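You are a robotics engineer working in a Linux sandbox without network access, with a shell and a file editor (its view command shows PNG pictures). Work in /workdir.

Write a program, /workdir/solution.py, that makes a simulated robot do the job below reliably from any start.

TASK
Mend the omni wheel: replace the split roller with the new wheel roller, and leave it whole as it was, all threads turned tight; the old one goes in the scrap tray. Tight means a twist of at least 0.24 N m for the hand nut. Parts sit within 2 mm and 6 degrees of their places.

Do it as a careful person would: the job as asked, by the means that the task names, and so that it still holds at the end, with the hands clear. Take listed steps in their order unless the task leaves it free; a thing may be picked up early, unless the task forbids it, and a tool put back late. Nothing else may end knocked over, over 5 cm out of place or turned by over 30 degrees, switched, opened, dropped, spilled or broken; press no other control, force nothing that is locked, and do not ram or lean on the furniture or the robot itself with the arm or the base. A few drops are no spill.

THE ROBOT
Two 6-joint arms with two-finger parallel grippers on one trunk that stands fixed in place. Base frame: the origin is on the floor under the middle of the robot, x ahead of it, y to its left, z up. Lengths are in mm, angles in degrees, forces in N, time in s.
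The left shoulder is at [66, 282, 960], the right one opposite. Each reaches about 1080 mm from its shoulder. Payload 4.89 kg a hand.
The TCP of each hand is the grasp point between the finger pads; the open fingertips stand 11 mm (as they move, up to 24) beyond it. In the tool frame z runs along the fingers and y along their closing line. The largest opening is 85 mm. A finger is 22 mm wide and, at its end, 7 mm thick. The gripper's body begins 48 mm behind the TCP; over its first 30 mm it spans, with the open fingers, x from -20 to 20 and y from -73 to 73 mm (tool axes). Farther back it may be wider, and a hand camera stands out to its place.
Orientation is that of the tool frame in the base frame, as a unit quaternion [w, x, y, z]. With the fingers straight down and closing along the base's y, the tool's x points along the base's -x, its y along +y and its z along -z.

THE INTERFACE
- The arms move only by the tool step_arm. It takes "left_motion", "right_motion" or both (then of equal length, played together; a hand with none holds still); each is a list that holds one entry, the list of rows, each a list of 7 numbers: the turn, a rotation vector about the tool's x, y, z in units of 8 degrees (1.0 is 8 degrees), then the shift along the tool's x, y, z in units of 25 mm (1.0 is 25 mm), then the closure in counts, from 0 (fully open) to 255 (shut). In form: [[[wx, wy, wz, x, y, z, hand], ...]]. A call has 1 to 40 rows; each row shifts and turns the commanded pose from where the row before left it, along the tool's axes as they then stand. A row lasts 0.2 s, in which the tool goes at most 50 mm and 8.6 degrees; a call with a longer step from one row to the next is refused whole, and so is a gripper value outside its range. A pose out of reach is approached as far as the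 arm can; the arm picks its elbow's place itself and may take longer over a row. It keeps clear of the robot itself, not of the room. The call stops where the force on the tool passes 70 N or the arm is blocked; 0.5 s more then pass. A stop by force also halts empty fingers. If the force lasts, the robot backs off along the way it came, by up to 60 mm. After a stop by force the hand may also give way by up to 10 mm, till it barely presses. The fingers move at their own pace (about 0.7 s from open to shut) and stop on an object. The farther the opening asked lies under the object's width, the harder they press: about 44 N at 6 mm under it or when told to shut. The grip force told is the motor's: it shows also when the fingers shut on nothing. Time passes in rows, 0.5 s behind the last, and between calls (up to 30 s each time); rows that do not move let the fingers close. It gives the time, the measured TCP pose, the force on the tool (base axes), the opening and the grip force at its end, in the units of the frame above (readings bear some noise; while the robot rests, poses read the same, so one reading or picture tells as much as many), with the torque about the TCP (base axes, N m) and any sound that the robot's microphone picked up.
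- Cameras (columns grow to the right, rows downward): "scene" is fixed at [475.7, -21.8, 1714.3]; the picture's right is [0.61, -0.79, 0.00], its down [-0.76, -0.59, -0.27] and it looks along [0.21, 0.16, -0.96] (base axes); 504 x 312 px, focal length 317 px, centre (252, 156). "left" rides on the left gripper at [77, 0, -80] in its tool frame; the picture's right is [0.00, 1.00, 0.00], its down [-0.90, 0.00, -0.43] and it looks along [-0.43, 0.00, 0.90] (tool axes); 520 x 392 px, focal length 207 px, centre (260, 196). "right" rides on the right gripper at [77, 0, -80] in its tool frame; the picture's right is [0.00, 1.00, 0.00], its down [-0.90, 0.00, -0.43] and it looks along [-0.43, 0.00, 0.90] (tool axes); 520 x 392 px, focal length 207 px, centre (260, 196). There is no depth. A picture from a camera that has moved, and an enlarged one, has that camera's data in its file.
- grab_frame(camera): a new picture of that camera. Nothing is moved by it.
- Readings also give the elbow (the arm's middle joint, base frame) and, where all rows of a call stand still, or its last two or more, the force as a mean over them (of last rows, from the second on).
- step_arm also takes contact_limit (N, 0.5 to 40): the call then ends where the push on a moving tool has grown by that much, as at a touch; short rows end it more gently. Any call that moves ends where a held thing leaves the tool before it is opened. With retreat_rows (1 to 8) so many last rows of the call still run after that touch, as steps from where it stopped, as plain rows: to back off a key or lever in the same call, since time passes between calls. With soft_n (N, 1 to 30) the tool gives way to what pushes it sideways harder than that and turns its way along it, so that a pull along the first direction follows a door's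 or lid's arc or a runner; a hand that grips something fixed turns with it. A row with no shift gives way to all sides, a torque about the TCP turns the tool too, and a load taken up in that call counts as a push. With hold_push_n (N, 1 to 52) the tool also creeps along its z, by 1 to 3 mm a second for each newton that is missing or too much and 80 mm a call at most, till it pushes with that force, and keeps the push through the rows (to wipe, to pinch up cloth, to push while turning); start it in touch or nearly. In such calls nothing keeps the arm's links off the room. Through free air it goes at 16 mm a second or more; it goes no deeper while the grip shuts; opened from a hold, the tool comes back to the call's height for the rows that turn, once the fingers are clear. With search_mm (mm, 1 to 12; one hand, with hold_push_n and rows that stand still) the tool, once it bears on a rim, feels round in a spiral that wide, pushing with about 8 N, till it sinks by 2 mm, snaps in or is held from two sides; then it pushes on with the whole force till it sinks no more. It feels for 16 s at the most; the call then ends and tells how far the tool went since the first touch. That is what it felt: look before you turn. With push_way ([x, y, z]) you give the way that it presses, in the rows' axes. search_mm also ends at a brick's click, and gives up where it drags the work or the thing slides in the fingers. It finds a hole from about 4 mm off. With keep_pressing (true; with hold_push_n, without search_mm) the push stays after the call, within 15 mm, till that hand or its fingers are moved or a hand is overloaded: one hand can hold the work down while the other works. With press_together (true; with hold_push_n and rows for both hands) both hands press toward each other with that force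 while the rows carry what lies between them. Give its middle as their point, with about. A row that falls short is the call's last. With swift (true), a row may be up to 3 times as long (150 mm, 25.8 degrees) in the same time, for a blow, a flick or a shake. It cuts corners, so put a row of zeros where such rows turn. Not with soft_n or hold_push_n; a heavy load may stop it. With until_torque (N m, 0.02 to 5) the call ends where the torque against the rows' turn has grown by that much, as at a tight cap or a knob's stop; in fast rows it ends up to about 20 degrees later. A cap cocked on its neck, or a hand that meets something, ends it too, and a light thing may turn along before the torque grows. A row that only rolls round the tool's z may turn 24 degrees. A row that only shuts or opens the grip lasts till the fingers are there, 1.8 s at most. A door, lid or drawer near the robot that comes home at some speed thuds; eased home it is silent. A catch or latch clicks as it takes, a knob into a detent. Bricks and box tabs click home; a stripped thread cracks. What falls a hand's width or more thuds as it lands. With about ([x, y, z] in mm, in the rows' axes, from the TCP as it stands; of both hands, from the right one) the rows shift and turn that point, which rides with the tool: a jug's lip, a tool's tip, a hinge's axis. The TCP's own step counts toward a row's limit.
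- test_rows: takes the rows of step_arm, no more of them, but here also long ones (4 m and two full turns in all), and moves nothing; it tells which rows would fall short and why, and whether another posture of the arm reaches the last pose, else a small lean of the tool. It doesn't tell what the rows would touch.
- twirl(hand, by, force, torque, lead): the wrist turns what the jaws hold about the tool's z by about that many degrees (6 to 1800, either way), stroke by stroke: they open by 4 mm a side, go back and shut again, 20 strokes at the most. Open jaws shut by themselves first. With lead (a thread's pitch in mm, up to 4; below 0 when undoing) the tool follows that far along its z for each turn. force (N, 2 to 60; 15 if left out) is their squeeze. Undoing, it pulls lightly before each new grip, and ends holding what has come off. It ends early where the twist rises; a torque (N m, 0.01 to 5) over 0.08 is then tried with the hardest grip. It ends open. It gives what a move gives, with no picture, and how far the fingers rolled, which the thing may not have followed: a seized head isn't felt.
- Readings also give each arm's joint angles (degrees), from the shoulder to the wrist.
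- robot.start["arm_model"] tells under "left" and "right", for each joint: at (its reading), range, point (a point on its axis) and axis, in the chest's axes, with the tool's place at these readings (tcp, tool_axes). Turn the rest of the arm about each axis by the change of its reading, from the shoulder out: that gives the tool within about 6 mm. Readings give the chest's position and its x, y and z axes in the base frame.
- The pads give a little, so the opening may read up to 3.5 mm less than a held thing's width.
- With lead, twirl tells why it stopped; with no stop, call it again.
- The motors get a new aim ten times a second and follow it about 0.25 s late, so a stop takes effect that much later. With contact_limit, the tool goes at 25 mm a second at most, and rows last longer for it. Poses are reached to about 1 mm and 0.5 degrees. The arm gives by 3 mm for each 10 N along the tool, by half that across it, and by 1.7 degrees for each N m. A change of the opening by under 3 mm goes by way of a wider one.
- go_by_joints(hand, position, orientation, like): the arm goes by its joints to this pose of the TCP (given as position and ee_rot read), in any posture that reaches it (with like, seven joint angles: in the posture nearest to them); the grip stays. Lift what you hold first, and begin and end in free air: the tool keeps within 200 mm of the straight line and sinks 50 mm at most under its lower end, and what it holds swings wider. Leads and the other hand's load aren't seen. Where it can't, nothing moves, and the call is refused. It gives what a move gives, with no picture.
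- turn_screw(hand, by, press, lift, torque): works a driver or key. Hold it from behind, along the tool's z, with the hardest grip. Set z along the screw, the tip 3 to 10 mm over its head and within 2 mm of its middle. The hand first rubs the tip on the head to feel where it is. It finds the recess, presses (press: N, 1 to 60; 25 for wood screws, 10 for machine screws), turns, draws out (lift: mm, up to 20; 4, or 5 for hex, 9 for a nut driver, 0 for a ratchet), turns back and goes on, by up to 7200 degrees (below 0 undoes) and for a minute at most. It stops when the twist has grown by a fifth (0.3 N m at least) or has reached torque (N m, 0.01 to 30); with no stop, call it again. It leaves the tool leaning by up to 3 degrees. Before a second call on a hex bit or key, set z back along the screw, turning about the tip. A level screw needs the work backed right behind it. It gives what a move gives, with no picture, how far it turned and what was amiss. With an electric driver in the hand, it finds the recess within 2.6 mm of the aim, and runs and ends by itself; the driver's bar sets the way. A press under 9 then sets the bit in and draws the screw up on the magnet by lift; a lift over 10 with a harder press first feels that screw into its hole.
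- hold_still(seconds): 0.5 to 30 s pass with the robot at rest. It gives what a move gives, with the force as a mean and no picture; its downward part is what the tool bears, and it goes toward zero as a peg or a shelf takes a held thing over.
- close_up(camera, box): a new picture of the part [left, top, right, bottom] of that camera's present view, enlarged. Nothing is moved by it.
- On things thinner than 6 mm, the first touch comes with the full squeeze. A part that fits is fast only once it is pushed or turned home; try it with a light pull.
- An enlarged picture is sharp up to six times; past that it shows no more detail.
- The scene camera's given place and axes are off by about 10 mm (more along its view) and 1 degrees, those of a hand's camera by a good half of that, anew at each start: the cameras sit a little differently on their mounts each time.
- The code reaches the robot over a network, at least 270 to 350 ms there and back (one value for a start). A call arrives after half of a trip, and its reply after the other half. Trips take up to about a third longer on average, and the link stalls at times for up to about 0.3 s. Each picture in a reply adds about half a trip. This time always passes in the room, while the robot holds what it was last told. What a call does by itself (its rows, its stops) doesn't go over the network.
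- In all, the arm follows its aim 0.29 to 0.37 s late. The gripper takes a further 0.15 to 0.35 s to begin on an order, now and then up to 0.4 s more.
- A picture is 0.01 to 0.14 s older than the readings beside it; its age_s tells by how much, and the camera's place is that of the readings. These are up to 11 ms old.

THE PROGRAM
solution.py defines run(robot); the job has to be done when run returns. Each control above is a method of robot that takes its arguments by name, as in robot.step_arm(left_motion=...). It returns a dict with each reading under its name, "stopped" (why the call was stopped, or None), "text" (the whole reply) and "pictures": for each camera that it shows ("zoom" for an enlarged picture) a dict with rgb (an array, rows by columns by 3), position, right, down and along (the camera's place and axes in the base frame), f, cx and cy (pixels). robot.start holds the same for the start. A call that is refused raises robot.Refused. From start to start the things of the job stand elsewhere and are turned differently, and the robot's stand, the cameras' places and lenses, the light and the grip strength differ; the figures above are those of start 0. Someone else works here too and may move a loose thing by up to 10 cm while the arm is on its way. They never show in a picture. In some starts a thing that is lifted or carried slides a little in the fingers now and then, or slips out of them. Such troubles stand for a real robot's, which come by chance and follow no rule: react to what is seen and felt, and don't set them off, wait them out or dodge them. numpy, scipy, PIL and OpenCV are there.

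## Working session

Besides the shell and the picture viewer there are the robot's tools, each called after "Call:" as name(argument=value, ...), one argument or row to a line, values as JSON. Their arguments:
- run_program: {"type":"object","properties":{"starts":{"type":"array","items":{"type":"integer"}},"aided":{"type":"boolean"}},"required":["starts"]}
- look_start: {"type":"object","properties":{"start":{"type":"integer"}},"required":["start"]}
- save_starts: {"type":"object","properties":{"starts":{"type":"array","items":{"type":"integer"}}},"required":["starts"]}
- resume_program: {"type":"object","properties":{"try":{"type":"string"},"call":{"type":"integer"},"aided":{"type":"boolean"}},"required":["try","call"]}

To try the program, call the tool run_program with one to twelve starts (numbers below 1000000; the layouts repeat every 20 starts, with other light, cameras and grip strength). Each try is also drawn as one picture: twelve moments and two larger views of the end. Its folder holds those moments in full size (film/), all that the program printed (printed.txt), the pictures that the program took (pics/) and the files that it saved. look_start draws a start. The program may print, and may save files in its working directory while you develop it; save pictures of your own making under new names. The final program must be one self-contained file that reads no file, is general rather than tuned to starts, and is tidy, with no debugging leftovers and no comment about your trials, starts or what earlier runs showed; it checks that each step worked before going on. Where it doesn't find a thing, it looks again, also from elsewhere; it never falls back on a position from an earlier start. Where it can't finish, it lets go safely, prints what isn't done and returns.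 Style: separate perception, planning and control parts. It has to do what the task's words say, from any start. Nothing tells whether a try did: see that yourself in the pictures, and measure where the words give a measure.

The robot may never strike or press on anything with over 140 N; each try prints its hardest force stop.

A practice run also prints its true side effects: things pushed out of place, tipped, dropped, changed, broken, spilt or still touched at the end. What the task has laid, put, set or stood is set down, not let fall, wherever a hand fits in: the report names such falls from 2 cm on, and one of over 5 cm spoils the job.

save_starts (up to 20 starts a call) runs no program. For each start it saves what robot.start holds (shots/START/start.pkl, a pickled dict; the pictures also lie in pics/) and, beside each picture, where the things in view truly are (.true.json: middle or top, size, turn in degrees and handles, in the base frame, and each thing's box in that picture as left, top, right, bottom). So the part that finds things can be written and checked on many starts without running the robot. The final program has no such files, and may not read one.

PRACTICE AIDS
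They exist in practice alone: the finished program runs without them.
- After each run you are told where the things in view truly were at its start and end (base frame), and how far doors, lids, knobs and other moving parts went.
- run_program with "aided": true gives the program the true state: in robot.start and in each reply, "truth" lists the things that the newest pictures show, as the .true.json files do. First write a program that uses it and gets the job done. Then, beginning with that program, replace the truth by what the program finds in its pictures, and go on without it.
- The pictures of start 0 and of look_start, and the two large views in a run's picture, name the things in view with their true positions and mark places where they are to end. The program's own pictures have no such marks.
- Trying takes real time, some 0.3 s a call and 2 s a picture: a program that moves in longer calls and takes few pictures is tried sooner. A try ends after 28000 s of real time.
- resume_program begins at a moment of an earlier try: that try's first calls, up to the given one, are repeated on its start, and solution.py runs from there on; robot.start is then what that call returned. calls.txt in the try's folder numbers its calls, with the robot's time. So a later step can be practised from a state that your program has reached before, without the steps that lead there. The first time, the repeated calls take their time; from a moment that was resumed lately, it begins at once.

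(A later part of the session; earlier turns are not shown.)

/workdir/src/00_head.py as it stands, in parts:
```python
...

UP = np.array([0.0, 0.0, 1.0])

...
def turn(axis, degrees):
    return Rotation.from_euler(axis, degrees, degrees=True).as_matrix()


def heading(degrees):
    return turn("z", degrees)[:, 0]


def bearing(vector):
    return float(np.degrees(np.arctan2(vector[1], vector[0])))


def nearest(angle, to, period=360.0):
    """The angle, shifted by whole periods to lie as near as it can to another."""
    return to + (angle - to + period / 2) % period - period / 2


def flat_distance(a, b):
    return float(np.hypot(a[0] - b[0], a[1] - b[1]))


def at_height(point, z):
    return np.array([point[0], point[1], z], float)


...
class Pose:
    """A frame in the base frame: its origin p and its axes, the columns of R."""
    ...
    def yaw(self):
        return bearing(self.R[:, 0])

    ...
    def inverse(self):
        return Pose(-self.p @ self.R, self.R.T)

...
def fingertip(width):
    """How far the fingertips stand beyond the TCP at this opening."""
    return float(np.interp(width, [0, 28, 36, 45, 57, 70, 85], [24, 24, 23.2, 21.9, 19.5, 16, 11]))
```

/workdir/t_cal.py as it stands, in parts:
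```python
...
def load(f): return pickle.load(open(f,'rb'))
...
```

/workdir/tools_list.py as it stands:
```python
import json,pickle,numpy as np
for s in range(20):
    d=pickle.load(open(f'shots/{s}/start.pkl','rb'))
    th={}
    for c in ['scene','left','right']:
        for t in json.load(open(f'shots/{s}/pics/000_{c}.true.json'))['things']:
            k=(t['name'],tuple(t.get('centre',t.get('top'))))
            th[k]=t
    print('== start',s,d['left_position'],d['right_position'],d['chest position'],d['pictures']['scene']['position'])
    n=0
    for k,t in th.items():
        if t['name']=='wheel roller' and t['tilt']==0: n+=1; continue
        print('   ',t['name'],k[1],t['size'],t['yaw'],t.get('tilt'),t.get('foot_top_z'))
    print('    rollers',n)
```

View /workdir/start0/pics/000_scene.png

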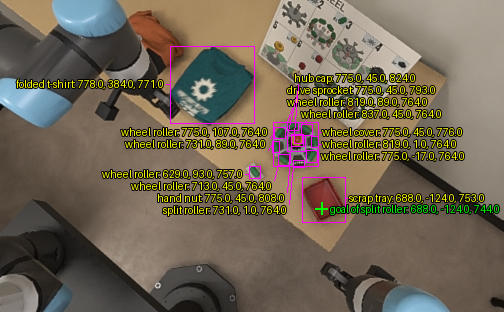

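```bash
cd /workdir && cat runs/008_start1/printed.txt | cut -c1-200 | head -30; cat runs/010_start1/printed.txt | cut -c1-200 | head -30; python - <<'E'
import pickle
s=pickle.load(open('shots/1/start.pkl','rb'))
print(s.keys()); print(s['pictures']['left'].keys()); print({k:v for k,v in s['pictures']['left'].items() if k!='rgb'})
print(s['left_joint angles'], s['left_ee_rot'])
E
tail -7 runs/012_start{0,5,12,13,14,17}/printed.txt | cut -c1-80
```

```text
[b0] t=2.6 p=[ 547.1 -151.1 1050.1] e=[ -0.2 -47.1  45.1] F=[-0.3, -0.1, -0.5] T=[0.03, 0.0, -0.02] w=64.4 g=0.1
[b1] t=4.8 p=[646.8 -19.7 878.9] e=[  0.2 -47.1  45. ] F=[0.4, -0.2, 0.7] T=[0.02, 0.0, -0.01] w=64.4 g=0.1
[b2] t=7.0 p=[676.4   4.1 802.8] e=[  0.2 -47.2  44.8] F=[-0.5, 0.4, 0.3] T=[0.01, -0.02, 0.05] w=64.4 g=0.0
[b3] t=11.2 p=[679.4   2.9 794.4] e=[ -0.1 -46.7  45. ] F=[0.4, 0.8, 2.1] T=[0.01, 0.0, -0.01] w=64.4 g=0.4 stopped in row 13 (right hand): TOUCH
[b4] t=13.4 p=[679.2   3.3 793.3] e=[  0.9 -47.2  44.4] F=[0.0, -0.1, 14.4] T=[0.41, 0.28, 0.07] w=65.4 g=3.3
       hub cap [686.0, 14.0, 824.0] -135.0 0 [817.0, 831.0]
       wheel hub [686.0, 14.0, 789.0] -135.0 0 [752.0, 826.0]
[above] t=17.8 p=[ 685.5   14.7 1000.3] e=[  -0.2   -0.2 -135.1] F=[-1.0, 0.0, 0.5] T=[-0.02, 0.01, 0.0] w=35.7 g=0.0
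[above] t=19.6 p=[687.7  12.6 881.1] e=[   0.2   -0.1 -135. ] F=[-0.2, -0.4, 0.0] T=[0.0, 0.0, 0.0] w=35.7 g=0.0
[at cap] t=22.2 p=[685.5  14.3 841.1] e=[   0.2   -0.1 -135. ] F=[0.9, 0.2, -0.4] T=[0.0, 0.0, 0.0] w=35.7 g=0.0
[grip] t=24.0 p=[685.5  14.2 841.5] e=[   0.1    0.5 -135. ] F=[1.9, 1.1, 0.2] T=[-0.04, -0.02, 0.0] w=22.0 g=39.9
[grip] t=25.8 p=[685.4  14.2 841.5] e=[   0.1    0.5 -135. ] F=[0.9, 0.8, 0.3] T=[0.02, -0.02, 0.04] w=22.0 g=39.7
[pull] t=28.9 p=[684.8  14.4 841.7] e=[   0.3    0.5 -135. ] F=[3.5, -0.9, -3.6] T=[-0.04, -0.12, 0.0] w=22.0 g=39.9
   other [-0.4, 0.4, 15.2]
       hub cap [685.0, 14.0, 824.0] -135.0 0 [817.0, 832.0]
       wheel hub [686.0, 14.0, 789.0] -135.0 1 [751.0, 826.0]
[pull] t=30.1 p=[684.8  14.4 841.7] e=[   0.2    0.4 -135. ] F=[0.7, -0.3, -5.7] T=[-0.05, -0.12, 0.02] w=22.0 g=39.4
   other [-0.9, 0.5, 15.8]
       hub cap [685.0, 14.0, 824.0] -135.0 0 [817.0, 832.0]
       wheel hub [686.0, 14.0, 789.0] -135.0 0 [752.0, 826.0]
[pull] t=31.3 p=[685.3  14.7 846.5] e=[   0.2    0.3 -135. ] F=[1.0, -1.4, -0.3] T=[-0.04, -0.01, 0.01] w=22.0 g=39.9 heard: pop
   other [0.4, 1.2, 14.1]
       hub cap [686.0, 15.0, 829.0] -135.0 0 [822.0, 837.0]
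       wheel hub [686.0, 14.0, 789.0] -135.0 0 [752.0, 826.0]
[pull] t=32.5 p=[685.   14.6 847.3] e=[   0.1    0.5 -135. ] F=[0.6, -0.6, -0.7] T=[-0.02, -0.04, 0.02] w=22.0 g=39.7
   other [-0.3, 0.4, 14.4]
       hub cap [685.0, 15.0, 830.0] -135.0 0 [822.0, 837.0]
       wheel hub [686.0, 14.0, 789.0] -135.0 0 [752.0, 826.0]
[pull] t=33.8 p=[684.8  14.8 849.8] e=[   0.     0.4 -135. ] F=[-0.8, -0.6, 0.1] T=[-0.02, 0.0, 0.03] w=22.0 g=39.3
   other [-1.0, 0.5, 15.5]
[22.4, 42.5, 0.0, 76.1, 119.2, 89.6, 156.1]
[at] t=311.7 p=[685.7  14.3 836.5] e=[  -0.3   -0.  -134.7] F=[-0.6, -0.4, -0.1] T=[-0.04, -0.01, 0.01] w=47.4 g=0.0
[22.6, 43.3, 0.0, 75.7, 118.9, 90.1, -112.1]
[grip] t=313.5 p=[685.8  14.2 836.6] e=[  -0.3   -0.  -134.7] F=[0.7, -0.6, 0.2] T=[0.02, 0.02, -0.02] w=35.6 g=39.2
[turned] t=316.0 p=[685.9  14.7 836.8] e=[ 0.3  0.  45.2] F=[-0.2, -1.0, -1.0] T=[0.0, 0.02, -0.03] w=35.6 g=39.7
       hand nut [686.0, 15.0, 818.0] 41.0 0 [811.0, 826.0]
       wheel hub [686.0, 14.0, 789.0] -134.0 0 [752.0, 825.0]
[pull] t=318.2 p=[685.9  14.7 840.4] e=[ 0.3  0.  45. ] F=[-0.3, -0.3, -1.3] T=[0.02, -0.01, -0.01] w=35.6 g=39.9
       hand nut [686.0, 15.0, 822.0] 41.0 0 [815.0, 829.0]
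       wheel hub [686.0, 14.0, 789.0] -134.0 0 [752.0, 825.0]
[lift] t=322.9 p=[685.7  14.6 869.7] e=[ 0.3  0.  45. ] F=[0.3, 0.9, -0.1] T=[-0.01, 0.0, 0.0] w=35.6 g=39.8
       hand nut [686.0, 15.0, 851.0] 41.0 0 [844.0, 858.0]
       wheel hub [686.0, 14.0, 789.0] -134.0 0 [752.0, 825.0]
dict_keys(['stopped', 'text', 'time', 'left_position', 'left_ee_rot', 'left_ft_force', 'left_ft_torque', 'left_width', 'left_gripper_force', 'left_joint angles', 'left_elbow', 'right_position', 'right_ee_rot', 'right_ft_force', 'right_ft_torque', 'right_width', 'right_gripper_force', 'right_joint angles', 'right_elbow', 'chest position', 'chest axes', 'pictures', 'arm_model'])
dict_keys(['position', 'right', 'down', 'along', 'f', 'cx', 'cy', 'age_s', 'rgb'])
{'position': array([ 499. ,  272.2, 1135. ]), 'right': array([ 2.e-04,  1.e+00, -2.e-04]), 'down': array([ 9.023e-01, -1.000e-04,  4.311e-01]), 'along': array([ 4.311e-01, -2.000e-04, -9.023e-01]), 'f': 207.4, 'cx': 260.0, 'cy': 196.0, 'age_s': 0.142}
[1.4, 4.9, 0.0, 97.8, 102.7, 90.0, 1.4] [0.0, 0.0, 1.0, 0.0]tail: option used in invalid context -- 7
```

```bash
cd /workdir && cat > src/40_hand.py <<'E'

# =============================================================================
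# Control
# =============================================================================

class Hand:
    """One arm with its gripper and camera. It keeps the newest readings."""

    def __init__(self, robot, side):
        self.robot, self.side = robot, side
        self.sign = 1 if side == "left" else -1
        self.note(robot.start)
        self.closure = closure_for(self.width) if self.squeeze < 3 else SHUT

    def note(self, reply):
        side = self.side
        w, x, y, z = reply[f"{side}_ee_rot"]
        self.pose = Pose(np.array(reply[f"{side}_position"], float),
                         Rotation.from_quat([x, y, z, w]).as_matrix())
        self.width, self.squeeze = reply[f"{side}_width"], reply[f"{side}_gripper_force"]
        self.force = np.array(reply[f"{side}_ft_force"])
        self.torque = np.array(reply[f"{side}_ft_torque"])
        self.stopped, self.text = reply["stopped"], reply["text"]
        return reply

    def easy_yaw(self, point):
        """The yaw that puts the wrist in the middle of its range over this point."""
        reach = np.array([point[0] - 60.0, point[1] - 420.0 * self.sign])
        return bearing(reach) + self.sign * np.degrees(np.arcsin(133 / np.linalg.norm(reach)))

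    def yaw_at(self, pose):
        return nearest(bearing(pose.R[:, 1]) - 90, self.easy_yaw(pose.p))

    def play(self, rows, **options):
        rows = [[*map(float, row), self.closure] for row in rows]
        self.note(self.robot.step_arm(**{f"{self.side}_motion": [rows]}, **options))

    def rows_through(self, poses):
        steps = [a.inverse() @ b for a, b in zip([self.pose, *poses], poses)]
        return [[*Rotation.from_matrix(s.R).as_rotvec(degrees=True) / 8, *s.p / 25] for s in steps]

    def line(self, start, end, stride):
        """Poses from start to end; the yaw goes the way that the wrist allows."""
        swing = self.yaw_at(end) - self.yaw_at(start)
        lean = Rotation.from_matrix((turn("z", swing) @ start.R).T @ end.R).as_rotvec(degrees=True)
        count = int(max(np.linalg.norm(end.p - start.p) / stride,
                        np.hypot(swing, np.linalg.norm(lean)) / 8.2)) + 1
        return [Pose(start.p + t * (end.p - start.p),
                     turn("z", t * swing) @ start.R @ Rotation.from_rotvec(t * lean, degrees=True).as_matrix())
                for t in np.arange(1, count + 1) / count]

    def move(self, *waypoints, stride=45.0, **options):
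        """Go through the waypoints in straight lines; tells whether it got there unstopped."""
        poses = [pose for start, end in zip([self.pose, *waypoints], waypoints)
                 for pose in self.line(start, end, stride)]
        for first in range(0, len(poses), MOST_ROWS):
            self.play(self.rows_through(poses[first:first + MOST_ROWS]), **options)
            if self.stopped:
                return False
        return True

    def press(self, target, newtons, rows, way=-UP, **options):
        """Line up with the target across the way, and creep along it against that force."""
        offset = target.p - self.pose.p
        lined_up = Pose(target.p - way * (offset @ way), target.R)
        self.play(self.rows_through([lined_up] * rows), hold_push_n=newtons,
                  push_way=list(map(float, way @ self.pose.R)), **options)

    def rest(self, rows=1, **options):
        self.play([[0] * 6] * rows, **options)

    def open(self, width):
        self.closure = closure_for(width)
        self.rest()

    def shut(self):
        self.closure = SHUT
        self.rest()

    def roll(self, degrees, rate, rise=0.0, **options):
        """Turn about the upright tool, anticlockwise from above, by rate degrees a row."""
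        count = min(int(np.ceil(abs(degrees) / rate)), MOST_ROWS)
        self.play([[0, 0, -degrees / count / 8, 0, 0, -rise / count / 25]] * count, **options)
E
cat >> src/00_head.py <<'E'


def tool_at(point, yaw, pitch=0.0):
    """The tool pointing down; its camera is behind it as it heads along yaw."""
    return Pose(np.array(point, float), turn("z", yaw) @ np.diag([-1.0, 1.0, -1.0]) @ turn("y", pitch))


def closure_for(width):
    return float(np.clip(3 * (85.2 - width), 0, SHUT))
E
sed -i 's/^UP = np.array(\[0.0, 0.0, 1.0\])/UP = np.array([0.0, 0.0, 1.0])\nSHUT = 255.0\nMOST_ROWS = 40/' src/00_head.py
cat > x_util.py <<'E'

import pickle
from PIL import Image
np.set_printoptions(suppress=True,precision=2,linewidth=200)
LAST={}
_note=Hand.note
def note(self,reply):
    LAST['o']=reply
    for t in reply.get('truth',[]):
        n=t['name']
        if n=='wheel roller':
            if 'wheel' in LAST and flat_distance(t['centre'],LAST['wheel'])<75:
                if 'slot' in LAST and flat_distance(t['centre'],LAST['slot'])<20: n='new'
                else: continue
            elif t['centre'][2]<760 or 'wheel' in LAST: n='new'
        LAST[n]=t
    return _note(self,reply)
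Hand.note=note
def brief(h,tag,*names):
    o=LAST['o']
    extra=[l for l in o['text'].split('\n') if not l.startswith(('left_','right_','chest','time','right joints','left joints'))]
    e=Rotation.from_matrix(h.pose.R@np.diag([-1.,1,-1])).as_euler('xyz',degrees=True)
    tr=[f"| {n.split()[-1]} {LAST[n]['centre']} y{LAST[n]['yaw']} t{LAST[n].get('tilt')}" for n in names if n in LAST]
    print(f"[{tag}] t={o['time']} p={h.pose.p} e={e.round(1)} F={h.force} Tz={h.torque[2]} w={h.width}",*[x.replace('the force on the tool changed by as much as was asked; the commanded pose now lies on the row\'s line, as far along as the tool got','TOUCH')[:170] for x in extra],*tr,flush=True)
def pic(h,name,box=None):
    o=h.robot.close_up(camera=h.side,box=box) if box else h.robot.grab_frame(camera=h.side)
    h.note(o); p=dict(list(o['pictures'].values())[0]); p['tool']=(h.pose.p,h.pose.R); p['width']=h.width; p['truth']=o.get('truth')
    pickle.dump(p,open(name+'.pkl','wb'))
E
cat > x_main.py <<'E'

NEAR=[173,130,347,260]; MID=[130,70,390,266]
def run(robot):
    T={t['name']:t for t in robot.start['truth'] if not(t['name']=='wheel roller' and t['centre'][2]>760)}
    C=np.array(T['hub cap']['centre'])*[1,1,0]; LAST['wheel']=C; LAST['slot']=T['split roller']['centre']
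    side='left' if C[1]>-100 else 'right'
    a=Hand(robot,side); b=Hand(robot,'right' if side=='left' else 'left'); sg=a.sign
    az=a.easy_yaw(C); wy=T['hub cap']['yaw']
    C=np.round(C/35.355/2*5)*35.355*2/5 if 0 else C
    spots={1:[(626,124),(570,90),(520,30),(700,175)],4:[(600,170),(540,140),(590,-70),(700,-110)]}[1 if abs(C[0]-686)<2 else 4]
    for h in (a,b): h.move(tool_at(at_height(h.pose.p,1090),0))
    b.move(tool_at([430,-330*sg,1090],0))
    def view(yaw,pitch,dist,name,z=790,off=(0,0),box=MID):
        R=tool_at([0,0,0],yaw,pitch).R; cam=at_height(C,z)+turn('z',yaw)@[off[0],off[1],0]-R@np.array([-.431,0,.902])*dist
        a.move(Pose(cam-R@[77,0,-80],R)); pic(a,name,box)
    view(az+60*sg,10,470,'s0',740,box=None)
    view(az+150*sg,0,230,'v0',off=(0,50))
    a.move(tool_at(at_height(C,870),az+150*sg)); pic(a,'v1',MID)
    a.move(tool_at(at_height(C,870),az+60*sg)); pic(a,'v2',MID)
    view(az,20,190,'v3',off=(0,-30))
    a.move(tool_at(at_height(C,870),az-30*sg)); pic(a,'v4',MID)
    a.move(tool_at(at_height(C,870),az-120*sg)); pic(a,'v5',MID)
    view(az-120*sg,-10,230,'v6',off=(0,-50))
    phi=45*sg; u=heading(phi); Rb=tool_at([0,0,0],phi,-47).R
    P=at_height(C,776)-8*u-Rb@[11,0,fingertip(64)]
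    a.move(tool_at(at_height(C,1000),phi+180))
    b.closure=closure_for(64)
    b.move(Pose(P-170*u+230*UP,Rb),Pose(P-45*u+85*UP,Rb),Pose(P+10*UP,Rb))
    b.move(Pose(P-6*UP,Rb),contact_limit=3); brief(b,'helper')
    b.press(b.pose,15,6,keep_pressing=True); brief(b,'helper')
    def approach(p,yaw,w,name,part):
        a.closure=closure_for(w); g=tool_at(p,yaw)
        a.move(tool_at(at_height(a.pose.p,max(a.pose.p[2],885)),a.yaw_at(a.pose)),tool_at(at_height(p,max(885,p[2]+45)),yaw),tool_at(p+40*UP,yaw)); pic(a,name+'_hover',NEAR if w<50 else MID)
        a.move(tool_at(p+2*UP,yaw),stride=20); brief(a,name+' near')
        a.press(g,1,1); brief(a,name+' fine')
        a.shut(); brief(a,name+' grip',part); pic(a,name+'_grip',NEAR if w<50 else MID)
        return a.pose
    def lift(name,part,rows,f=4):
        a.press(a.pose,f,rows,way=UP); brief(a,name+' lift',part,'wheel hub')
    def setdown(xy,z,yaw,w,name,part):
        a.move(tool_at(at_height(a.pose.p,885),a.yaw_at(a.pose))); pic(a,name+'_up',NEAR if w<50 else MID)
        a.move(tool_at([*xy,885],yaw),tool_at([*xy,z+6],yaw))
        a.press(tool_at([*xy,z],yaw),2,5); brief(a,name+' set',part)
        p=a.pose; a.open(w); brief(a,name+' open',part); return p
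    # cap
    Gcap=approach(at_height(C,841),phi+180,36,'cap','hub cap')
    lift('cap','hub cap',10,16)
    a.move(tool_at(at_height(C,900),phi+180))
    b.move(Pose(b.pose.p+10*UP,Rb),Pose(P-90*u+40*UP,Rb),Pose(P-200*u+250*UP,Rb),tool_at([430,-330*sg,1090],0))
    Scap=setdown(spots[0],764.6,az-60*sg,36,'cap','hub cap')
    # nut
    y0=nearest(wy,az-165+7,30)
    if y0<az-172: y0+=30
    span=330 if y0+330<az+172 else 300
    Gnut=approach(at_height(C,826),y0,48,'nut','hand nut')
    done=0
    while done<2400:
        if done:
            a.open(48); a.roll(-span,24); a.press(tool_at(at_height(C,0),y0),1,1); z=826+done/360*1.75
            a.shut(); brief(a,'regrip')
        a.roll(span,22,rise=span/360*1.75); done+=span; brief(a,f'undo {done}','hand nut')
        if done in(span,): pic(a,'nut_turn',NEAR)
    lift('nut','hand nut',8,2.5)
    Snut=setdown(spots[1],765.5,az,48,'nut','hand nut')
    ys=nearest(wy,az,90)
    Gspr=approach(at_height(C,814.5),ys,42,'spr','drive sprocket'); lift('spr','drive sprocket',14)
    Sspr=setdown(spots[2],767.6,ys,42,'spr','drive sprocket')
    Gcov=approach(at_height(C,800.5),ys,52,'cov','wheel cover'); lift('cov','wheel cover',20)
    Scov=setdown(spots[3],773.3,ys,52,'cov','wheel cover')
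    S=np.array(T['split roller']['centre']); ry=nearest(T['split roller']['yaw'],az,180)
    a.move(tool_at(at_height(a.pose.p,885),ys),tool_at(at_height(C,885),ry)); pic(a,'hub',MID)
    Gold=approach(at_height(S,785.5),ry,30,'old','split roller'); lift('old','split roller',8)
    Y=np.array(T['scrap tray']['centre'] if 'scrap tray' in T else T['omni scrap']['centre'])
    setdown(Y[:2],776,ry,30,'old','split roller')
    N=np.array(T['wheel roller']['centre']); ny=nearest(T['wheel roller']['yaw'],az,180)
    Gnew=approach(at_height(N,778.5),ny,34,'new','new'); lift('new','new',6)
    a.move(tool_at(at_height(N,885),ny)); pic(a,'new_up',NEAR)
    a.move(tool_at(at_height(S,885),ry),tool_at(at_height(S,805),ry)); pic(a,'new_over',NEAR)
    a.press(Gold,2,12); brief(a,'new in','new','wheel hub'); pic(a,'new_in',NEAR)
    a.open(30); brief(a,'new open','new','wheel hub')
    a.move(tool_at(at_height(S,830),ry)); pic(a,'new_done',MID)
    pickle.dump([(g.p,g.R) for g in (Gcap,Scap,Gnut,Snut,Gspr,Sspr,Gcov,Scov,Gold)],open('G.pkl','wb'))
    print('G',[(g.p.round(2).tolist(),round(a.yaw_at(g),2)) for g in (Gcap,Scap,Gnut,Snut,Gspr,Sspr,Gcov,Scov,Gold)])
    def back(G,S,w,name,part,z0,rows,f):
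        g=approach(S.p,a.yaw_at(S),w,name+'2',part); d=S.inverse()@g; G=G@d
        a.move(tool_at(at_height(g.p,z0+12),a.yaw_at(g))); pic(a,name+'2_up',NEAR if w<50 else MID)
        a.move(Pose(at_height(G.p,z0+12),G.R),Pose(at_height(G.p,z0+3),G.R)); pic(a,name+'2_over',NEAR if w<50 else MID)
        a.press(G,f,3); brief(a,name+' down',part)
        a.press(G,f,rows); brief(a,name+' down',part,'wheel hub'); print('     short by',a.pose.p-G.p)
        if a.pose.p[2]-G.p[2]>2 and name in('cov','spr'):
            a.rest(10,hold_push_n=8,search_mm=3); brief(a,name+' search',part,'wheel hub'); print('     short by',a.pose.p-G.p)
        return G
    back(Gcov,Scov,52,'cov','wheel cover',860,25,4); a.open(52); brief(a,'cov open','wheel cover')
    back(Gspr,Sspr,42,'spr','drive sprocket',856,18,4); a.open(42); brief(a,'spr open','drive sprocket')
    y1=y0+span; Gn=tool_at(Gnut.p,y1)
    back(Gn,Snut,48,'nut','hand nut',851,8,4)
    for i in range(14):
        high=a.pose.p[2]-826
        if high>2.4: a.roll(-span,22,hold_push_n=4,until_torque=0.12)
        else: a.roll(-150,4,hold_push_n=4,until_torque=0.12)
        brief(a,'screw','hand nut')
        if a.stopped: break
        if a.yaw_at(a.pose)-150<az-172:
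            a.open(48); y=nearest(a.yaw_at(a.pose),y1-5,30); a.roll(y-a.yaw_at(a.pose),24); a.press(tool_at(Gnut.p,y),1,1); a.shut(); brief(a,'regrip')
    pic(a,'nut_on',NEAR)
    for i in range(4):
        a.rest(4); brief(a,'rest','hand nut')
        a.roll(-3,1); brief(a,'more')
        if abs(a.torque[2])>0.3: break
    a.open(48); brief(a,'nut open','hand nut','wheel hub')
    back(tool_at(Gcap.p,az),Scap,36,'cap','hub cap',853,6,5)
    a.press(a.pose,20,8); brief(a,'cap push','hub cap')
    a.open(36); a.move(tool_at(at_height(C,880),az)); pic(a,'end',MID); brief(a,'end','hub cap','hand nut','drive sprocket','wheel cover','new')
E
cat > mk.sh <<'E'
#!/bin/bash
cat "$@" > solution.py && python -c "import ast;ast.parse(open('solution.py').read())" && wc -l solution.py
E
chmod +x mk.sh; ./mk.sh src/00_head.py src/40_hand.py x_util.py x_main.py; python tools_list.py | grep -A12 "start 4 "; python -c "
import json
for c in ['scene','left','right']:
  import glob
  for f in glob.glob('shots/4/pics/*'+c+'*.true.json'):
    d=json.load(open(f)); d=d if isinstance(d,list) else d.get('things',d)
    print(c,[(t['name'],t.get('centre')) for t in d if 'roller' not in t['name']])
"
```

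```text
326 solution.py
== start 4 [550.5, 325.8, 1105.5] [525.3, -195.9, 1020.2] [0.1, 0.0, 960.0] [ 441.6  226.  1728.7]
    wheel roller (809.0, 108.0, 757.0) [44.0, 22.0, 22.0] -142.0 15 [744.0, 770.0]
    wheel cover (651.0, 49.0, 776.0) [137.0, 137.0, 18.0] -135.0 0 [767.0, 785.0]
    drive sprocket (651.0, 49.0, 793.0) [54.0, 54.0, 16.0] -135.0 0 [785.0, 801.0]
    hand nut (651.0, 49.0, 808.0) [36.0, 36.0, 14.0] -135.0 0 [801.0, 815.0]
    hub cap (651.0, 49.0, 824.0) [22.0, 22.0, 15.0] -135.0 0 [817.0, 831.0]
    split roller (589.0, 49.0, 764.0) [44.0, 22.0, 22.0] -90.0 0 [753.0, 775.0]
    omni scrap (469.0, -17.0, 744.0) [104.0, 84.0] -108.0 None None
    scrap tray (469.0, -17.0, 753.0) [110.0, 90.0, 26.0] -108.0 0 [740.0, 766.0]
    wheel hub (651.0, 49.0, 789.0) [137.0, 137.0, 74.0] -135.0 0 [752.0, 825.0]
    rollers 7
== start 5 [545.2, 265.3, 1055.5] [608.0, -236.3, 1099.8] [-0.1, -0.0, 959.9] [ 349.6   87.7 1720.3]
    wheel roller (597.0, 229.0, 757.0) [44.0, 22.0, 22.0] -164.0 15 [744.0, 770.0]
scene [('wheel cover', [651.0, 49.0, 776.0]), ('drive sprocket', [651.0, 49.0, 793.0]), ('hand nut', [651.0, 49.0, 808.0]), ('hub cap', [651.0, 49.0, 824.0]), ('omni scrap', None), ('scrap tray', [469.0, -17.0, 753.0]), ('wheel hub', [651.0, 49.0, 789.0])]
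left [('wheel cover', [651.0, 49.0, 776.0]), ('drive sprocket', [651.0, 49.0, 793.0]), ('hand nut', [651.0, 49.0, 808.0]), ('hub cap', [651.0, 49.0, 824.0]), ('omni scrap', None), ('scrap tray', [469.0, -17.0, 753.0]), ('wheel hub', [651.0, 49.0, 789.0])]
right [('wheel cover', [651.0, 49.0, 776.0]), ('drive sprocket', [651.0, 49.0, 793.0]), ('hand nut', [651.0, 49.0, 808.0]), ('hub cap', [651.0, 49.0, 824.0]), ('omni scrap', None), ('scrap tray', [469.0, -17.0, 753.0]), ('wheel hub', [651.0, 49.0, 789.0])]
```

Call:
look_start(
  start=4,
)

```text
time: 0.0
left_position: [550.5, 325.8, 1105.5]
left_ee_rot: [0.0, 0.0, 1.0, 0.0]
left_ft_force: [-0.7, 0.3, -0.1]
left_ft_torque: [0.01, 0.03, 0.0]
left_width: 85.1
left_gripper_force: 0.1
left_joint angles: [-4.7, -1.2, 0.0, 96.7, 95.5, 90.0, -4.7]
left_elbow: [52.2, 411.3, 1385.4]
right_position: [525.3, -195.9, 1020.2]
right_ee_rot: [0.0, 0.0, 1.0, 0.0]
right_ft_force: [0.4, -0.3, 0.0]
right_ft_torque: [0.01, -0.01, 0.02]
right_width: 85.0
right_gripper_force: 0.0
right_joint angles: [10.7, 3.5, 0.0, 104.6, 108.1, 90.0, 10.7]
right_elbow: [85.4, -407.8, 1382.1]
chest position: [0.1, 0.0, 960.0]
chest axes: [[1.0, 0.0, 0.0], [0.0, 1.0, 0.0], [0.0, 0.0, 1.0]]
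pictures: runs/013_start4/pics/000_scene.png, runs/013_start4/pics/000_right.png, runs/013_start4/pics/000_left.png
```

View /workdir/runs/013_start4/pics/000_scene.png

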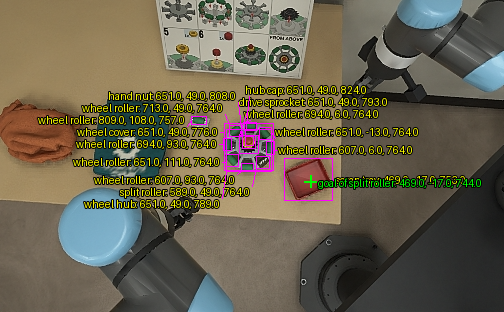

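```bash
cd /workdir && sed -i 's/4:\[(600,170),(540,140),(590,-70),(700,-110)\]/4:[(640,190),(570,160),(705,-65),(590,-115)]/' x_main.py && ./mk.sh src/00_head.py src/40_hand.py x_util.py x_main.py
```

```text
326 solution.py
```

Call:
run_program(
  starts=[1,4],
  aided=true,
)

```text
start 1: the program crashed; ended at 8 s after 5 calls; force stops 0; side effects: none; picture: runs/014_start1/film.png
truly, at the start (base frame, mm): wheel roller middle [642.0, -30.0, 764.0], turned -45.0 degrees; wheel roller middle [686.0, -48.0, 764.0], turned 0.0 degrees; wheel roller middle [730.0, -30.0, 764.0], turned 45.0 degrees; wheel roller middle [748.0, 14.0, 764.0], turned 90.0 degrees; wheel roller middle [730.0, 58.0, 764.0], turned 135.0 degrees; wheel roller middle [686.0, 76.0, 764.0], turned 180.0 degrees; wheel roller middle [642.0, 58.0, 764.0], turned -135.0 degrees; wheel roller middle [827.0, 3.0, 757.0], turned -120.0 degrees; wheel cover middle [686.0, 14.0, 776.0], turned -135.0 degrees; drive sprocket middle [686.0, 14.0, 793.0], turned -135.0 degrees; hand nut middle [686.0, 14.0, 808.0], turned -135.0 degrees; hub cap middle [686.0, 14.0, 824.0], turned -135.0 degrees; split roller middle [624.0, 14.0, 764.0], turned -90.0 degrees; omni scrap top [595.0, -122.0, 744.0], turned -169.0 degrees; wheel leaflet middle [866.0, -207.0, 873.0], turned -144.0 degrees; wheel hub middle [686.0, 14.0, 789.0], turned -135.0 degrees
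truly, at the end (base frame, mm): wheel roller middle [642.0, -30.0, 764.0], turned -45.0 degrees; wheel roller middle [686.0, -48.0, 764.0], turned 0.0 degrees; wheel roller middle [730.0, -30.0, 764.0], turned 45.0 degrees; wheel roller middle [748.0, 14.0, 764.0], turned 90.0 degrees; wheel roller middle [730.0, 58.0, 764.0], turned 135.0 degrees; wheel roller middle [686.0, 76.0, 764.0], turned 180.0 degrees; wheel roller middle [642.0, 58.0, 764.0], turned -135.0 degrees; wheel roller middle [827.0, 3.0, 757.0], turned -120.0 degrees; wheel cover middle [686.0, 14.0, 776.0], turned -135.0 degrees; drive sprocket middle [686.0, 14.0, 793.0], turned -135.0 degrees; hand nut middle [686.0, 14.0, 808.0], turned -135.0 degrees; hub cap middle [686.0, 14.0, 824.0], turned -135.0 degrees; split roller middle [624.0, 14.0, 764.0], turned -90.0 degrees; omni scrap top [595.0, -122.0, 744.0], turned -169.0 degrees; wheel hub middle [686.0, 14.0, 789.0], turned -135.0 degrees; scrap tray middle [595.0, -122.0, 753.0], turned -169.0 degrees
Traceback (most recent call last):
  File "solution.py", line 229, in run
    view(az+60*sg,10,470,'s0',740,box=None)
    ~~~~^^^^^^^^^^^^^^^^^^^^^^^^^^^^^^^^^^^
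  File "solution.py", line 228, in view
    a.move(Pose(cam-R@[77,0,-80],R)); pic(a,name,box)
                                      ~~~^^^^^^^^^^^^
  File "solution.py", line 212, in pic
    h.note(o); p=dict(list(o['pictures'].values())[0]); p['tool']=(h.pose.p,h.pose.R); p['width']=h.width; p['truth']=o.get('truth')
    ~~~~~~^^^
  File "solution.py", line 202, in note
    return _note(self,reply)
  File "solution.py", line 119, in note
    w, x, y, z = reply[f"{side}_ee_rot"]
                 ~~~~~^^^^^^^^^^^^^^^^^^
KeyError: 'left_ee_rot'

start 4: the program crashed; ended at 8 s after 5 calls; force stops 0; side effects: none; picture: runs/014_start4/film.png
truly, at the start (base frame, mm): wheel roller middle [607.0, 6.0, 764.0], turned -45.0 degrees; wheel roller middle [651.0, -13.0, 764.0], turned 0.0 degrees; wheel roller middle [694.0, 6.0, 764.0], turned 45.0 degrees; wheel roller middle [713.0, 49.0, 764.0], turned 90.0 degrees; wheel roller middle [694.0, 93.0, 764.0], turned 135.0 degrees; wheel roller middle [651.0, 111.0, 764.0], turned 180.0 degrees; wheel roller middle [607.0, 93.0, 764.0], turned -135.0 degrees; wheel roller middle [809.0, 108.0, 757.0], turned -142.0 degrees; wheel cover middle [651.0, 49.0, 776.0], turned -135.0 degrees; drive sprocket middle [651.0, 49.0, 793.0], turned -135.0 degrees; hand nut middle [651.0, 49.0, 808.0], turned -135.0 degrees; hub cap middle [651.0, 49.0, 824.0], turned -135.0 degrees; split roller middle [589.0, 49.0, 764.0], turned -90.0 degrees; omni scrap top [469.0, -17.0, 744.0], turned -108.0 degrees; scrap tray middle [469.0, -17.0, 753.0], turned -108.0 degrees; wheel hub middle [651.0, 49.0, 789.0], turned -135.0 degrees
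truly, at the end (base frame, mm): wheel roller middle [607.0, 6.0, 764.0], turned -45.0 degrees; wheel roller middle [651.0, -13.0, 764.0], turned 0.0 degrees; wheel roller middle [694.0, 6.0, 764.0], turned 45.0 degrees; wheel roller middle [713.0, 49.0, 764.0], turned 90.0 degrees; wheel roller middle [694.0, 93.0, 764.0], turned 135.0 degrees; wheel roller middle [651.0, 111.0, 764.0], turned 180.0 degrees; wheel roller middle [607.0, 93.0, 764.0], turned -135.0 degrees; wheel roller middle [809.0, 108.0, 757.0], turned -142.0 degrees; wheel cover middle [651.0, 49.0, 776.0], turned -135.0 degrees; drive sprocket middle [651.0, 49.0, 793.0], turned -135.0 degrees; hand nut middle [651.0, 49.0, 808.0], turned -135.0 degrees; hub cap middle [651.0, 49.0, 824.0], turned -135.0 degrees; split roller middle [589.0, 49.0, 764.0], turned -90.0 degrees; omni scrap top [469.0, -17.0, 744.0], turned -108.0 degrees; wheel hub middle [651.0, 49.0, 789.0], turned -135.0 degrees; scrap tray middle [469.0, -17.0, 753.0], turned -108.0 degrees
Traceback (most recent call last):
  File "solution.py", line 229, in run
    view(az+60*sg,10,470,'s0',740,box=None)
    ~~~~^^^^^^^^^^^^^^^^^^^^^^^^^^^^^^^^^^^
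  File "solution.py", line 228, in view
    a.move(Pose(cam-R@[77,0,-80],R)); pic(a,name,box)
                                      ~~~^^^^^^^^^^^^
  File "solution.py", line 212, in pic
    h.note(o); p=dict(list(o['pictures'].values())[0]); p['tool']=(h.pose.p,h.pose.R); p['width']=h.width; p['truth']=o.get('truth')
    ~~~~~~^^^
  File "solution.py", line 202, in note
    return _note(self,reply)
  File "solution.py", line 119, in note
    w, x, y, z = reply[f"{side}_ee_rot"]
                 ~~~~~^^^^^^^^^^^^^^^^^^
KeyError: 'left_ee_rot'
```

```bash
cd /workdir && sed -i "s/    h.note(o); p=dict(list/    p=dict(list/" x_util.py && ./mk.sh src/00_head.py src/40_hand.py x_util.py x_main.py
cat > mock.py <<'E'
import pickle,sys,glob,json,os,runpy,numpy as np
from scipy.spatial.transform import Rotation as R
class Mock:
    class Refused(Exception): pass
    def __init__(s,k):
        s.start=pickle.load(open(f'/workdir/shots/{k}/start.pkl','rb')); s.o=dict(s.start)
        d=json.load(open(glob.glob(f'/workdir/shots/{k}/pics/*scene*.true.json')[0])); d=d if isinstance(d,list) else d['things']
        s.start['truth']=d; s.n=0
    def step_arm(s,left_motion=None,right_motion=None,**k):
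        s.n+=1
        for side,m in(('left',left_motion),('right',right_motion)):
            if m is None: continue
            assert 1<=len(m[0])<=40
            q=s.o[side+'_ee_rot']; r=R.from_quat([*q[1:],q[0]]); p=np.array(s.o[side+'_position'])
            for row in m[0]:
                row=np.array(row); a=np.linalg.norm(row[:3])*8
                assert np.linalg.norm(row[3:6])*25<=50 and (a<=8.6 or (a<=24.001 and abs(row[:2]).max()==0)),row
                p=p+r.apply(row[3:6]*25); r=r*R.from_rotvec(row[:3]*8,degrees=True); s.o['time']+=.2
                s.o[side+'_width']=85.2-row[6]/3
            q=r.as_quat(); s.o[side+'_ee_rot']=[q[3],*q[:3]]; s.o[side+'_position']=list(p)
        s.o['time']+=1; s.o['text']=''; return dict(s.o)
    def grab_frame(s,camera): return {'pictures':{camera:s.start['pictures'][camera]}}
    def close_up(s,camera,box): return s.grab_frame(camera)
os.makedirs('/tmp/mock',exist_ok=True); os.chdir('/tmp/mock')
m=Mock(int(sys.argv[1])); runpy.run_path('/workdir/solution.py')['run'](m); print('calls',m.n,'time',m.o['time'])
E
python mock.py 1 | tail -3 | cut -c1-200; python mock.py 4 | tail -1
```

```text
326 solution.py
[old fine] t=199.79999999999853 p=[624.   14.  787.5] e=[  0.   0. -90.] F=[ 0.4 -0.6  0.6] Tz=0.0 w=29.999999999999993 
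[old grip] t=200.99999999999852 p=[624.   14.  787.5] e=[  0.   0. -90.] F=[ 0.4 -0.6  0.6] Tz=0.0 w=0.20000000000000284  | roller [624.0, 14.0, 764.0] y-90.0 t0
[old lift] t=203.59999999999843 p=[624.   14.  787.5] e=[  0.   0. -90.] F=[ 0.4 -0.6  0.6] Tz=0.0 w=0.20000000000000284  | roller [624.0, 14.0, 764.0] y-90.0 t0 | hub [686.0, 14.0, 789.0] y-135.0 t0
calls 227 time 484.99999999998994Traceback (most recent call last):
  File "/workdir/mock.py", line 25, in <module>
    m=Mock(int(sys.argv[1])); runpy.run_path('/workdir/solution.py')['run'](m); print('calls',m.n,'time',m.o['time'])
                              ~~~~~~~~~~~~~~~~~~~~~~~~~~~~~~~~~~~~~~~~~~~~~^^^
  File "/workdir/solution.py", line 286, in run
    Y=np.array(T['scrap tray']['centre'] if 'scrap tray' in T else T['omni scrap']['centre'])
                                                                   ~~~~~~~~~~~~~~~^^^^^^^^^^
KeyError: 'centre'
```

```bash
cd /workdir && sed -i "s/T\['omni scrap'\]\['centre'\]/T['omni scrap']['top']/" x_main.py && ./mk.sh src/00_head.py src/40_hand.py x_util.py x_main.py; python mock.py 1 2>&1| tail -4 | cut -c1-200
```

```text
326 solution.py
     short by [ 0. -0. 11.]
[cap push] t=484.79999999998984 p=[686.  14. 856.] e=[  0.    0.  -22.7] F=[ 0.4 -0.6  0.6] Tz=0.0 w=0.20000000000000284  | cap [686.0, 14.0, 824.0] y-135.0 t0
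[end] t=487.1999999999898 p=[686.  14. 880.] e=[  0.    0.  -22.7] F=[ 0.4 -0.6  0.6] Tz=0.0 w=35.99999999999999  | cap [686.0, 14.0, 824.0] y-135.0 t0 | nut [686.0, 14.0, 808.0] y-135.0 t0 | sprocket
calls 227 time 487.1999999999898
```

Call:
run_program(
  starts=[1,4],
  aided=true,
)

```text
start 1: the program crashed; ended at 82 s after 48 calls; force stops 0; side effects: omni cover is still touched; omni sprocket is still touched; omni nut is still touched; picture: runs/015_start1/film.png
truly, at the start (base frame, mm): wheel roller middle [642.0, -30.0, 764.0], turned -45.0 degrees; wheel roller middle [686.0, -48.0, 764.0], turned 0.0 degrees; wheel roller middle [730.0, -30.0, 764.0], turned 45.0 degrees; wheel roller middle [748.0, 14.0, 764.0], turned 90.0 degrees; wheel roller middle [730.0, 58.0, 764.0], turned 135.0 degrees; wheel roller middle [686.0, 76.0, 764.0], turned 180.0 degrees; wheel roller middle [642.0, 58.0, 764.0], turned -135.0 degrees; wheel roller middle [827.0, 3.0, 757.0], turned -120.0 degrees; wheel cover middle [686.0, 14.0, 776.0], turned -135.0 degrees; drive sprocket middle [686.0, 14.0, 793.0], turned -135.0 degrees; hand nut middle [686.0, 14.0, 808.0], turned -135.0 degrees; hub cap middle [686.0, 14.0, 824.0], turned -135.0 degrees; split roller middle [624.0, 14.0, 764.0], turned -90.0 degrees; omni scrap top [595.0, -122.0, 744.0], turned -169.0 degrees; wheel leaflet middle [866.0, -207.0, 873.0], turned -144.0 degrees; wheel hub middle [686.0, 14.0, 789.0], turned -135.0 degrees
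truly, at the end (base frame, mm): wheel roller middle [643.0, -30.0, 765.0], turned -45.0 degrees; wheel roller middle [687.0, -48.0, 764.0], turned 0.0 degrees; wheel roller middle [730.0, -30.0, 764.0], turned 45.0 degrees; wheel roller middle [748.0, 14.0, 763.0], turned 90.0 degrees; wheel roller middle [730.0, 58.0, 764.0], turned 135.0 degrees; wheel roller middle [687.0, 76.0, 765.0], turned -180.0 degrees; wheel roller middle [643.0, 58.0, 765.0], turned -135.0 degrees; wheel roller middle [827.0, 3.0, 757.0], turned -120.0 degrees; wheel cover middle [686.0, 14.0, 777.0], turned -135.0 degrees; drive sprocket middle [687.0, 14.0, 793.0], turned -135.0 degrees; hand nut middle [687.0, 14.0, 809.0], turned -52.0 degrees; hub cap middle [625.0, 125.0, 747.0], turned -83.0 degrees; split roller middle [625.0, 14.0, 766.0], turned -90.0 degrees; omni scrap top [595.0, -122.0, 744.0], turned -169.0 degrees; wheel hub middle [687.0, 14.0, 789.0], turned -135.0 degrees; scrap tray middle [595.0, -122.0, 753.0], turned -169.0 degrees
3
[cap fine] t=44.9 p=[685.2  13.7 842.4] e=[   0.1    0.1 -135. ] F=[0.  0.1 0.7] Tz=0.01 w=35.3
[cap grip] t=46.7 p=[685.1  13.7 841.9] e=[   0.3    0.1 -135. ] F=[ 0.5 -0.3 -0.1] Tz=-0.03 w=22.0 | cap [686.0, 14.0, 824.0] y-135.0 t0
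[cap lift] t=50.2 p=[685.8  13.5 896.8] e=[   0.3    0.1 -135. ] F=[-0.1 -0.3 -0.6] Tz=0.02 w=22.0 heard: pop | cap [687.0, 14.0, 879.0] y-135.0 t0 | hub [686.0, 14.0, 789.0] y-135.0 t0
[cap set] t=59.9 p=[625.5 123.8 764.9] e=[  0.    0.2 -82.6] F=[-0.3  0.4  1.7] Tz=-0.01 w=22.0 | cap [625.0, 125.0, 747.0] y-83.0 t0
[cap open] t=61.5 p=[625.5 123.8 764.9] e=[  0.    0.2 -82.6] F=[-0.5  0.5 -0.8] Tz=-0.01 w=36.0 | cap [625.0, 125.0, 747.0] y-83.0 t0
[nut near] t=67.6 p=[686.1  15.2 829. ] e=[   0.     0.1 -165.1] F=[-0.5 -0.3  0.1] Tz=-0.01 w=48.1
[nut fine] t=68.8 p=[685.7  14.3 828.3] e=[   0.     0.1 -165.1] F=[0.4 0.2 0. ] Tz=-0.02 w=48.1
[nut grip] t=71.2 p=[685.7  14.2 828.3] e=[   0.1    0.1 -165.1] F=[0.  0.7 0.6] Tz=-0.03 w=36.0 | nut [686.0, 14.0, 808.0] y-135.0 t0
[undo 300] t=74.6 p=[662.9  14.2 837.9] e=[-5.6  0.2 22.7] F=[-2.9 -2.3  6.8] Tz=-0.01 w=14.5 stopped in row 11 (left hand): the held thing left the tool; the commanded pose is now the measured one | nut [692.0, 16.0, 812.0] y-19.0 t7
Traceback (most recent call last):
  File "solution.py", line 272, in run
    a.open(48); a.roll(-span,24); a.press(tool_at(at_height(C,0),y0),1,1); z=826+done/360*1.75
                                  ~~~~~~~^^^^^^^^^^^^^^^^^^^^^^^^^^^^^^^^
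  File "solution.py", line 168, in press
    self.play(self.rows_through([lined_up] * rows), hold_push_n=newtons,
    ~~~~~~~~~^^^^^^^^^^^^^^^^^^^^^^^^^^^^^^^^^^^^^^^^^^^^^^^^^^^^^^^^^^^
  File "solution.py", line 138, in play
    self.note(self.robot.step_arm(**{f"{self.side}_motion": [rows]}, **options))
              ~~~~~~~~~~~~~~~~~~~^^^^^^^^^^^^^^^^^^^^^^^^^^^^^^^^^^^^^^^^^^^^^^
Refused: row 1 steps farther than a row can; nothing moved

start 4: the program crashed; ended at 82 s after 48 calls; force stops 0; side effects: omni cover is still touched; omni sprocket is still touched; picture: runs/015_start4/film.png
truly, at the start (base frame, mm): wheel roller middle [607.0, 6.0, 764.0], turned -45.0 degrees; wheel roller middle [651.0, -13.0, 764.0], turned 0.0 degrees; wheel roller middle [694.0, 6.0, 764.0], turned 45.0 degrees; wheel roller middle [713.0, 49.0, 764.0], turned 90.0 degrees; wheel roller middle [694.0, 93.0, 764.0], turned 135.0 degrees; wheel roller middle [651.0, 111.0, 764.0], turned 180.0 degrees; wheel roller middle [607.0, 93.0, 764.0], turned -135.0 degrees; wheel roller middle [809.0, 108.0, 757.0], turned -142.0 degrees; wheel cover middle [651.0, 49.0, 776.0], turned -135.0 degrees; drive sprocket middle [651.0, 49.0, 793.0], turned -135.0 degrees; hand nut middle [651.0, 49.0, 808.0], turned -135.0 degrees; hub cap middle [651.0, 49.0, 824.0], turned -135.0 degrees; split roller middle [589.0, 49.0, 764.0], turned -90.0 degrees; omni scrap top [469.0, -17.0, 744.0], turned -108.0 degrees; scrap tray middle [469.0, -17.0, 753.0], turned -108.0 degrees; wheel hub middle [651.0, 49.0, 789.0], turned -135.0 degrees
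truly, at the end (base frame, mm): wheel roller middle [607.0, 5.0, 764.0], turned -44.0 degrees; wheel roller middle [651.0, -12.0, 764.0], turned 1.0 degrees; wheel roller middle [695.0, 7.0, 764.0], turned 46.0 degrees; wheel roller middle [712.0, 51.0, 764.0], turned 90.0 degrees; wheel roller middle [694.0, 94.0, 764.0], turned 135.0 degrees; wheel roller middle [650.0, 112.0, 764.0], turned -179.0 degrees; wheel roller middle [606.0, 93.0, 764.0], turned -134.0 degrees; wheel roller middle [809.0, 108.0, 757.0], turned -142.0 degrees; wheel cover middle [651.0, 50.0, 776.0], turned -133.0 degrees; drive sprocket middle [651.0, 50.0, 793.0], turned -135.0 degrees; hand nut middle [651.0, 50.0, 808.0], turned -142.0 degrees; hub cap middle [640.0, 190.0, 747.0], turned -81.0 degrees; split roller middle [589.0, 49.0, 764.0], turned -89.0 degrees; omni scrap top [469.0, -17.0, 744.0], turned -108.0 degrees; wheel hub middle [651.0, 50.0, 789.0], turned -134.0 degrees; scrap tray middle [469.0, -17.0, 753.0], turned -108.0 degrees
ap fine] t=44.5 p=[651.3  48.9 841.7] e=[  -0.3   -0.  -135. ] F=[-0.5  0.2 -0.5] Tz=-0.02 w=35.7
[cap grip] t=46.1 p=[650.8  49.2 841.9] e=[  -0.4    0.  -134.8] F=[-0.6  0.9 -0.3] Tz=0.02 w=22.0 | cap [651.0, 49.0, 824.0] y-135.0 t0
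[cap lift] t=49.7 p=[651.5  49.1 895. ] e=[  -0.3   -0.  -134.9] F=[-0.8 -0.3 -0.2] Tz=-0.02 w=22.0 heard: pop | cap [651.0, 49.0, 877.0] y-135.0 t0 | hub [651.0, 49.0, 789.0] y-135.0 t0
[cap set] t=59.2 p=[639.5 190.1 765.6] e=[  0.1   0.1 -81.2] F=[ 0.4 -0.7  0.3] Tz=0.02 w=22.0 | cap [640.0, 190.0, 748.0] y-81.0 t0
[cap open] t=60.9 p=[639.5 190.1 765.6] e=[  0.    0.  -81.2] F=[ 1.   0.1 -1.2] Tz=0.0 w=35.9 | cap [640.0, 190.0, 747.0] y-81.0 t0
[nut near] t=66.8 p=[650.2  48.3 829.4] e=[  -0.3   -0.2 -165.1] F=[0.4 0.  0.5] Tz=0.0 w=48.1
[nut fine] t=68.1 p=[651.3  49.5 829.2] e=[   0.2    0.1 -165.1] F=[-0.3 -0.1 -0.4] Tz=-0.03 w=48.1
[nut grip] t=70.6 p=[651.3  49.6 829.3] e=[   0.2    0.1 -165.1] F=[-0.7  0.3  0.5] Tz=-0.01 w=36.0 | nut [651.0, 49.0, 808.0] y-135.0 t0
[undo 300] t=74.1 p=[628.   46.3 833.1] e=[-6.1  0.  23.9] F=[  1.4 -13.    2.7] Tz=0.13 w=12.5 stopped in row 11 (left hand): the held thing left the tool; the commanded pose is now the measured one | nut [656.0, 52.0, 812.0] y-37.0 t7
Traceback (most recent call last):
  File "solution.py", line 272, in run
    a.open(48); a.roll(-span,24); a.press(tool_at(at_height(C,0),y0),1,1); z=826+done/360*1.75
                                  ~~~~~~~^^^^^^^^^^^^^^^^^^^^^^^^^^^^^^^^
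  File "solution.py", line 168, in press
    self.play(self.rows_through([lined_up] * rows), hold_push_n=newtons,
    ~~~~~~~~~^^^^^^^^^^^^^^^^^^^^^^^^^^^^^^^^^^^^^^^^^^^^^^^^^^^^^^^^^^^
  File "solution.py", line 138, in play
    self.note(self.robot.step_arm(**{f"{self.side}_motion": [rows]}, **options))
              ~~~~~~~~~~~~~~~~~~~^^^^^^^^^^^^^^^^^^^^^^^^^^^^^^^^^^^^^^^^^^^^^^
Refused: row 1 steps farther than a row can; nothing moved
```

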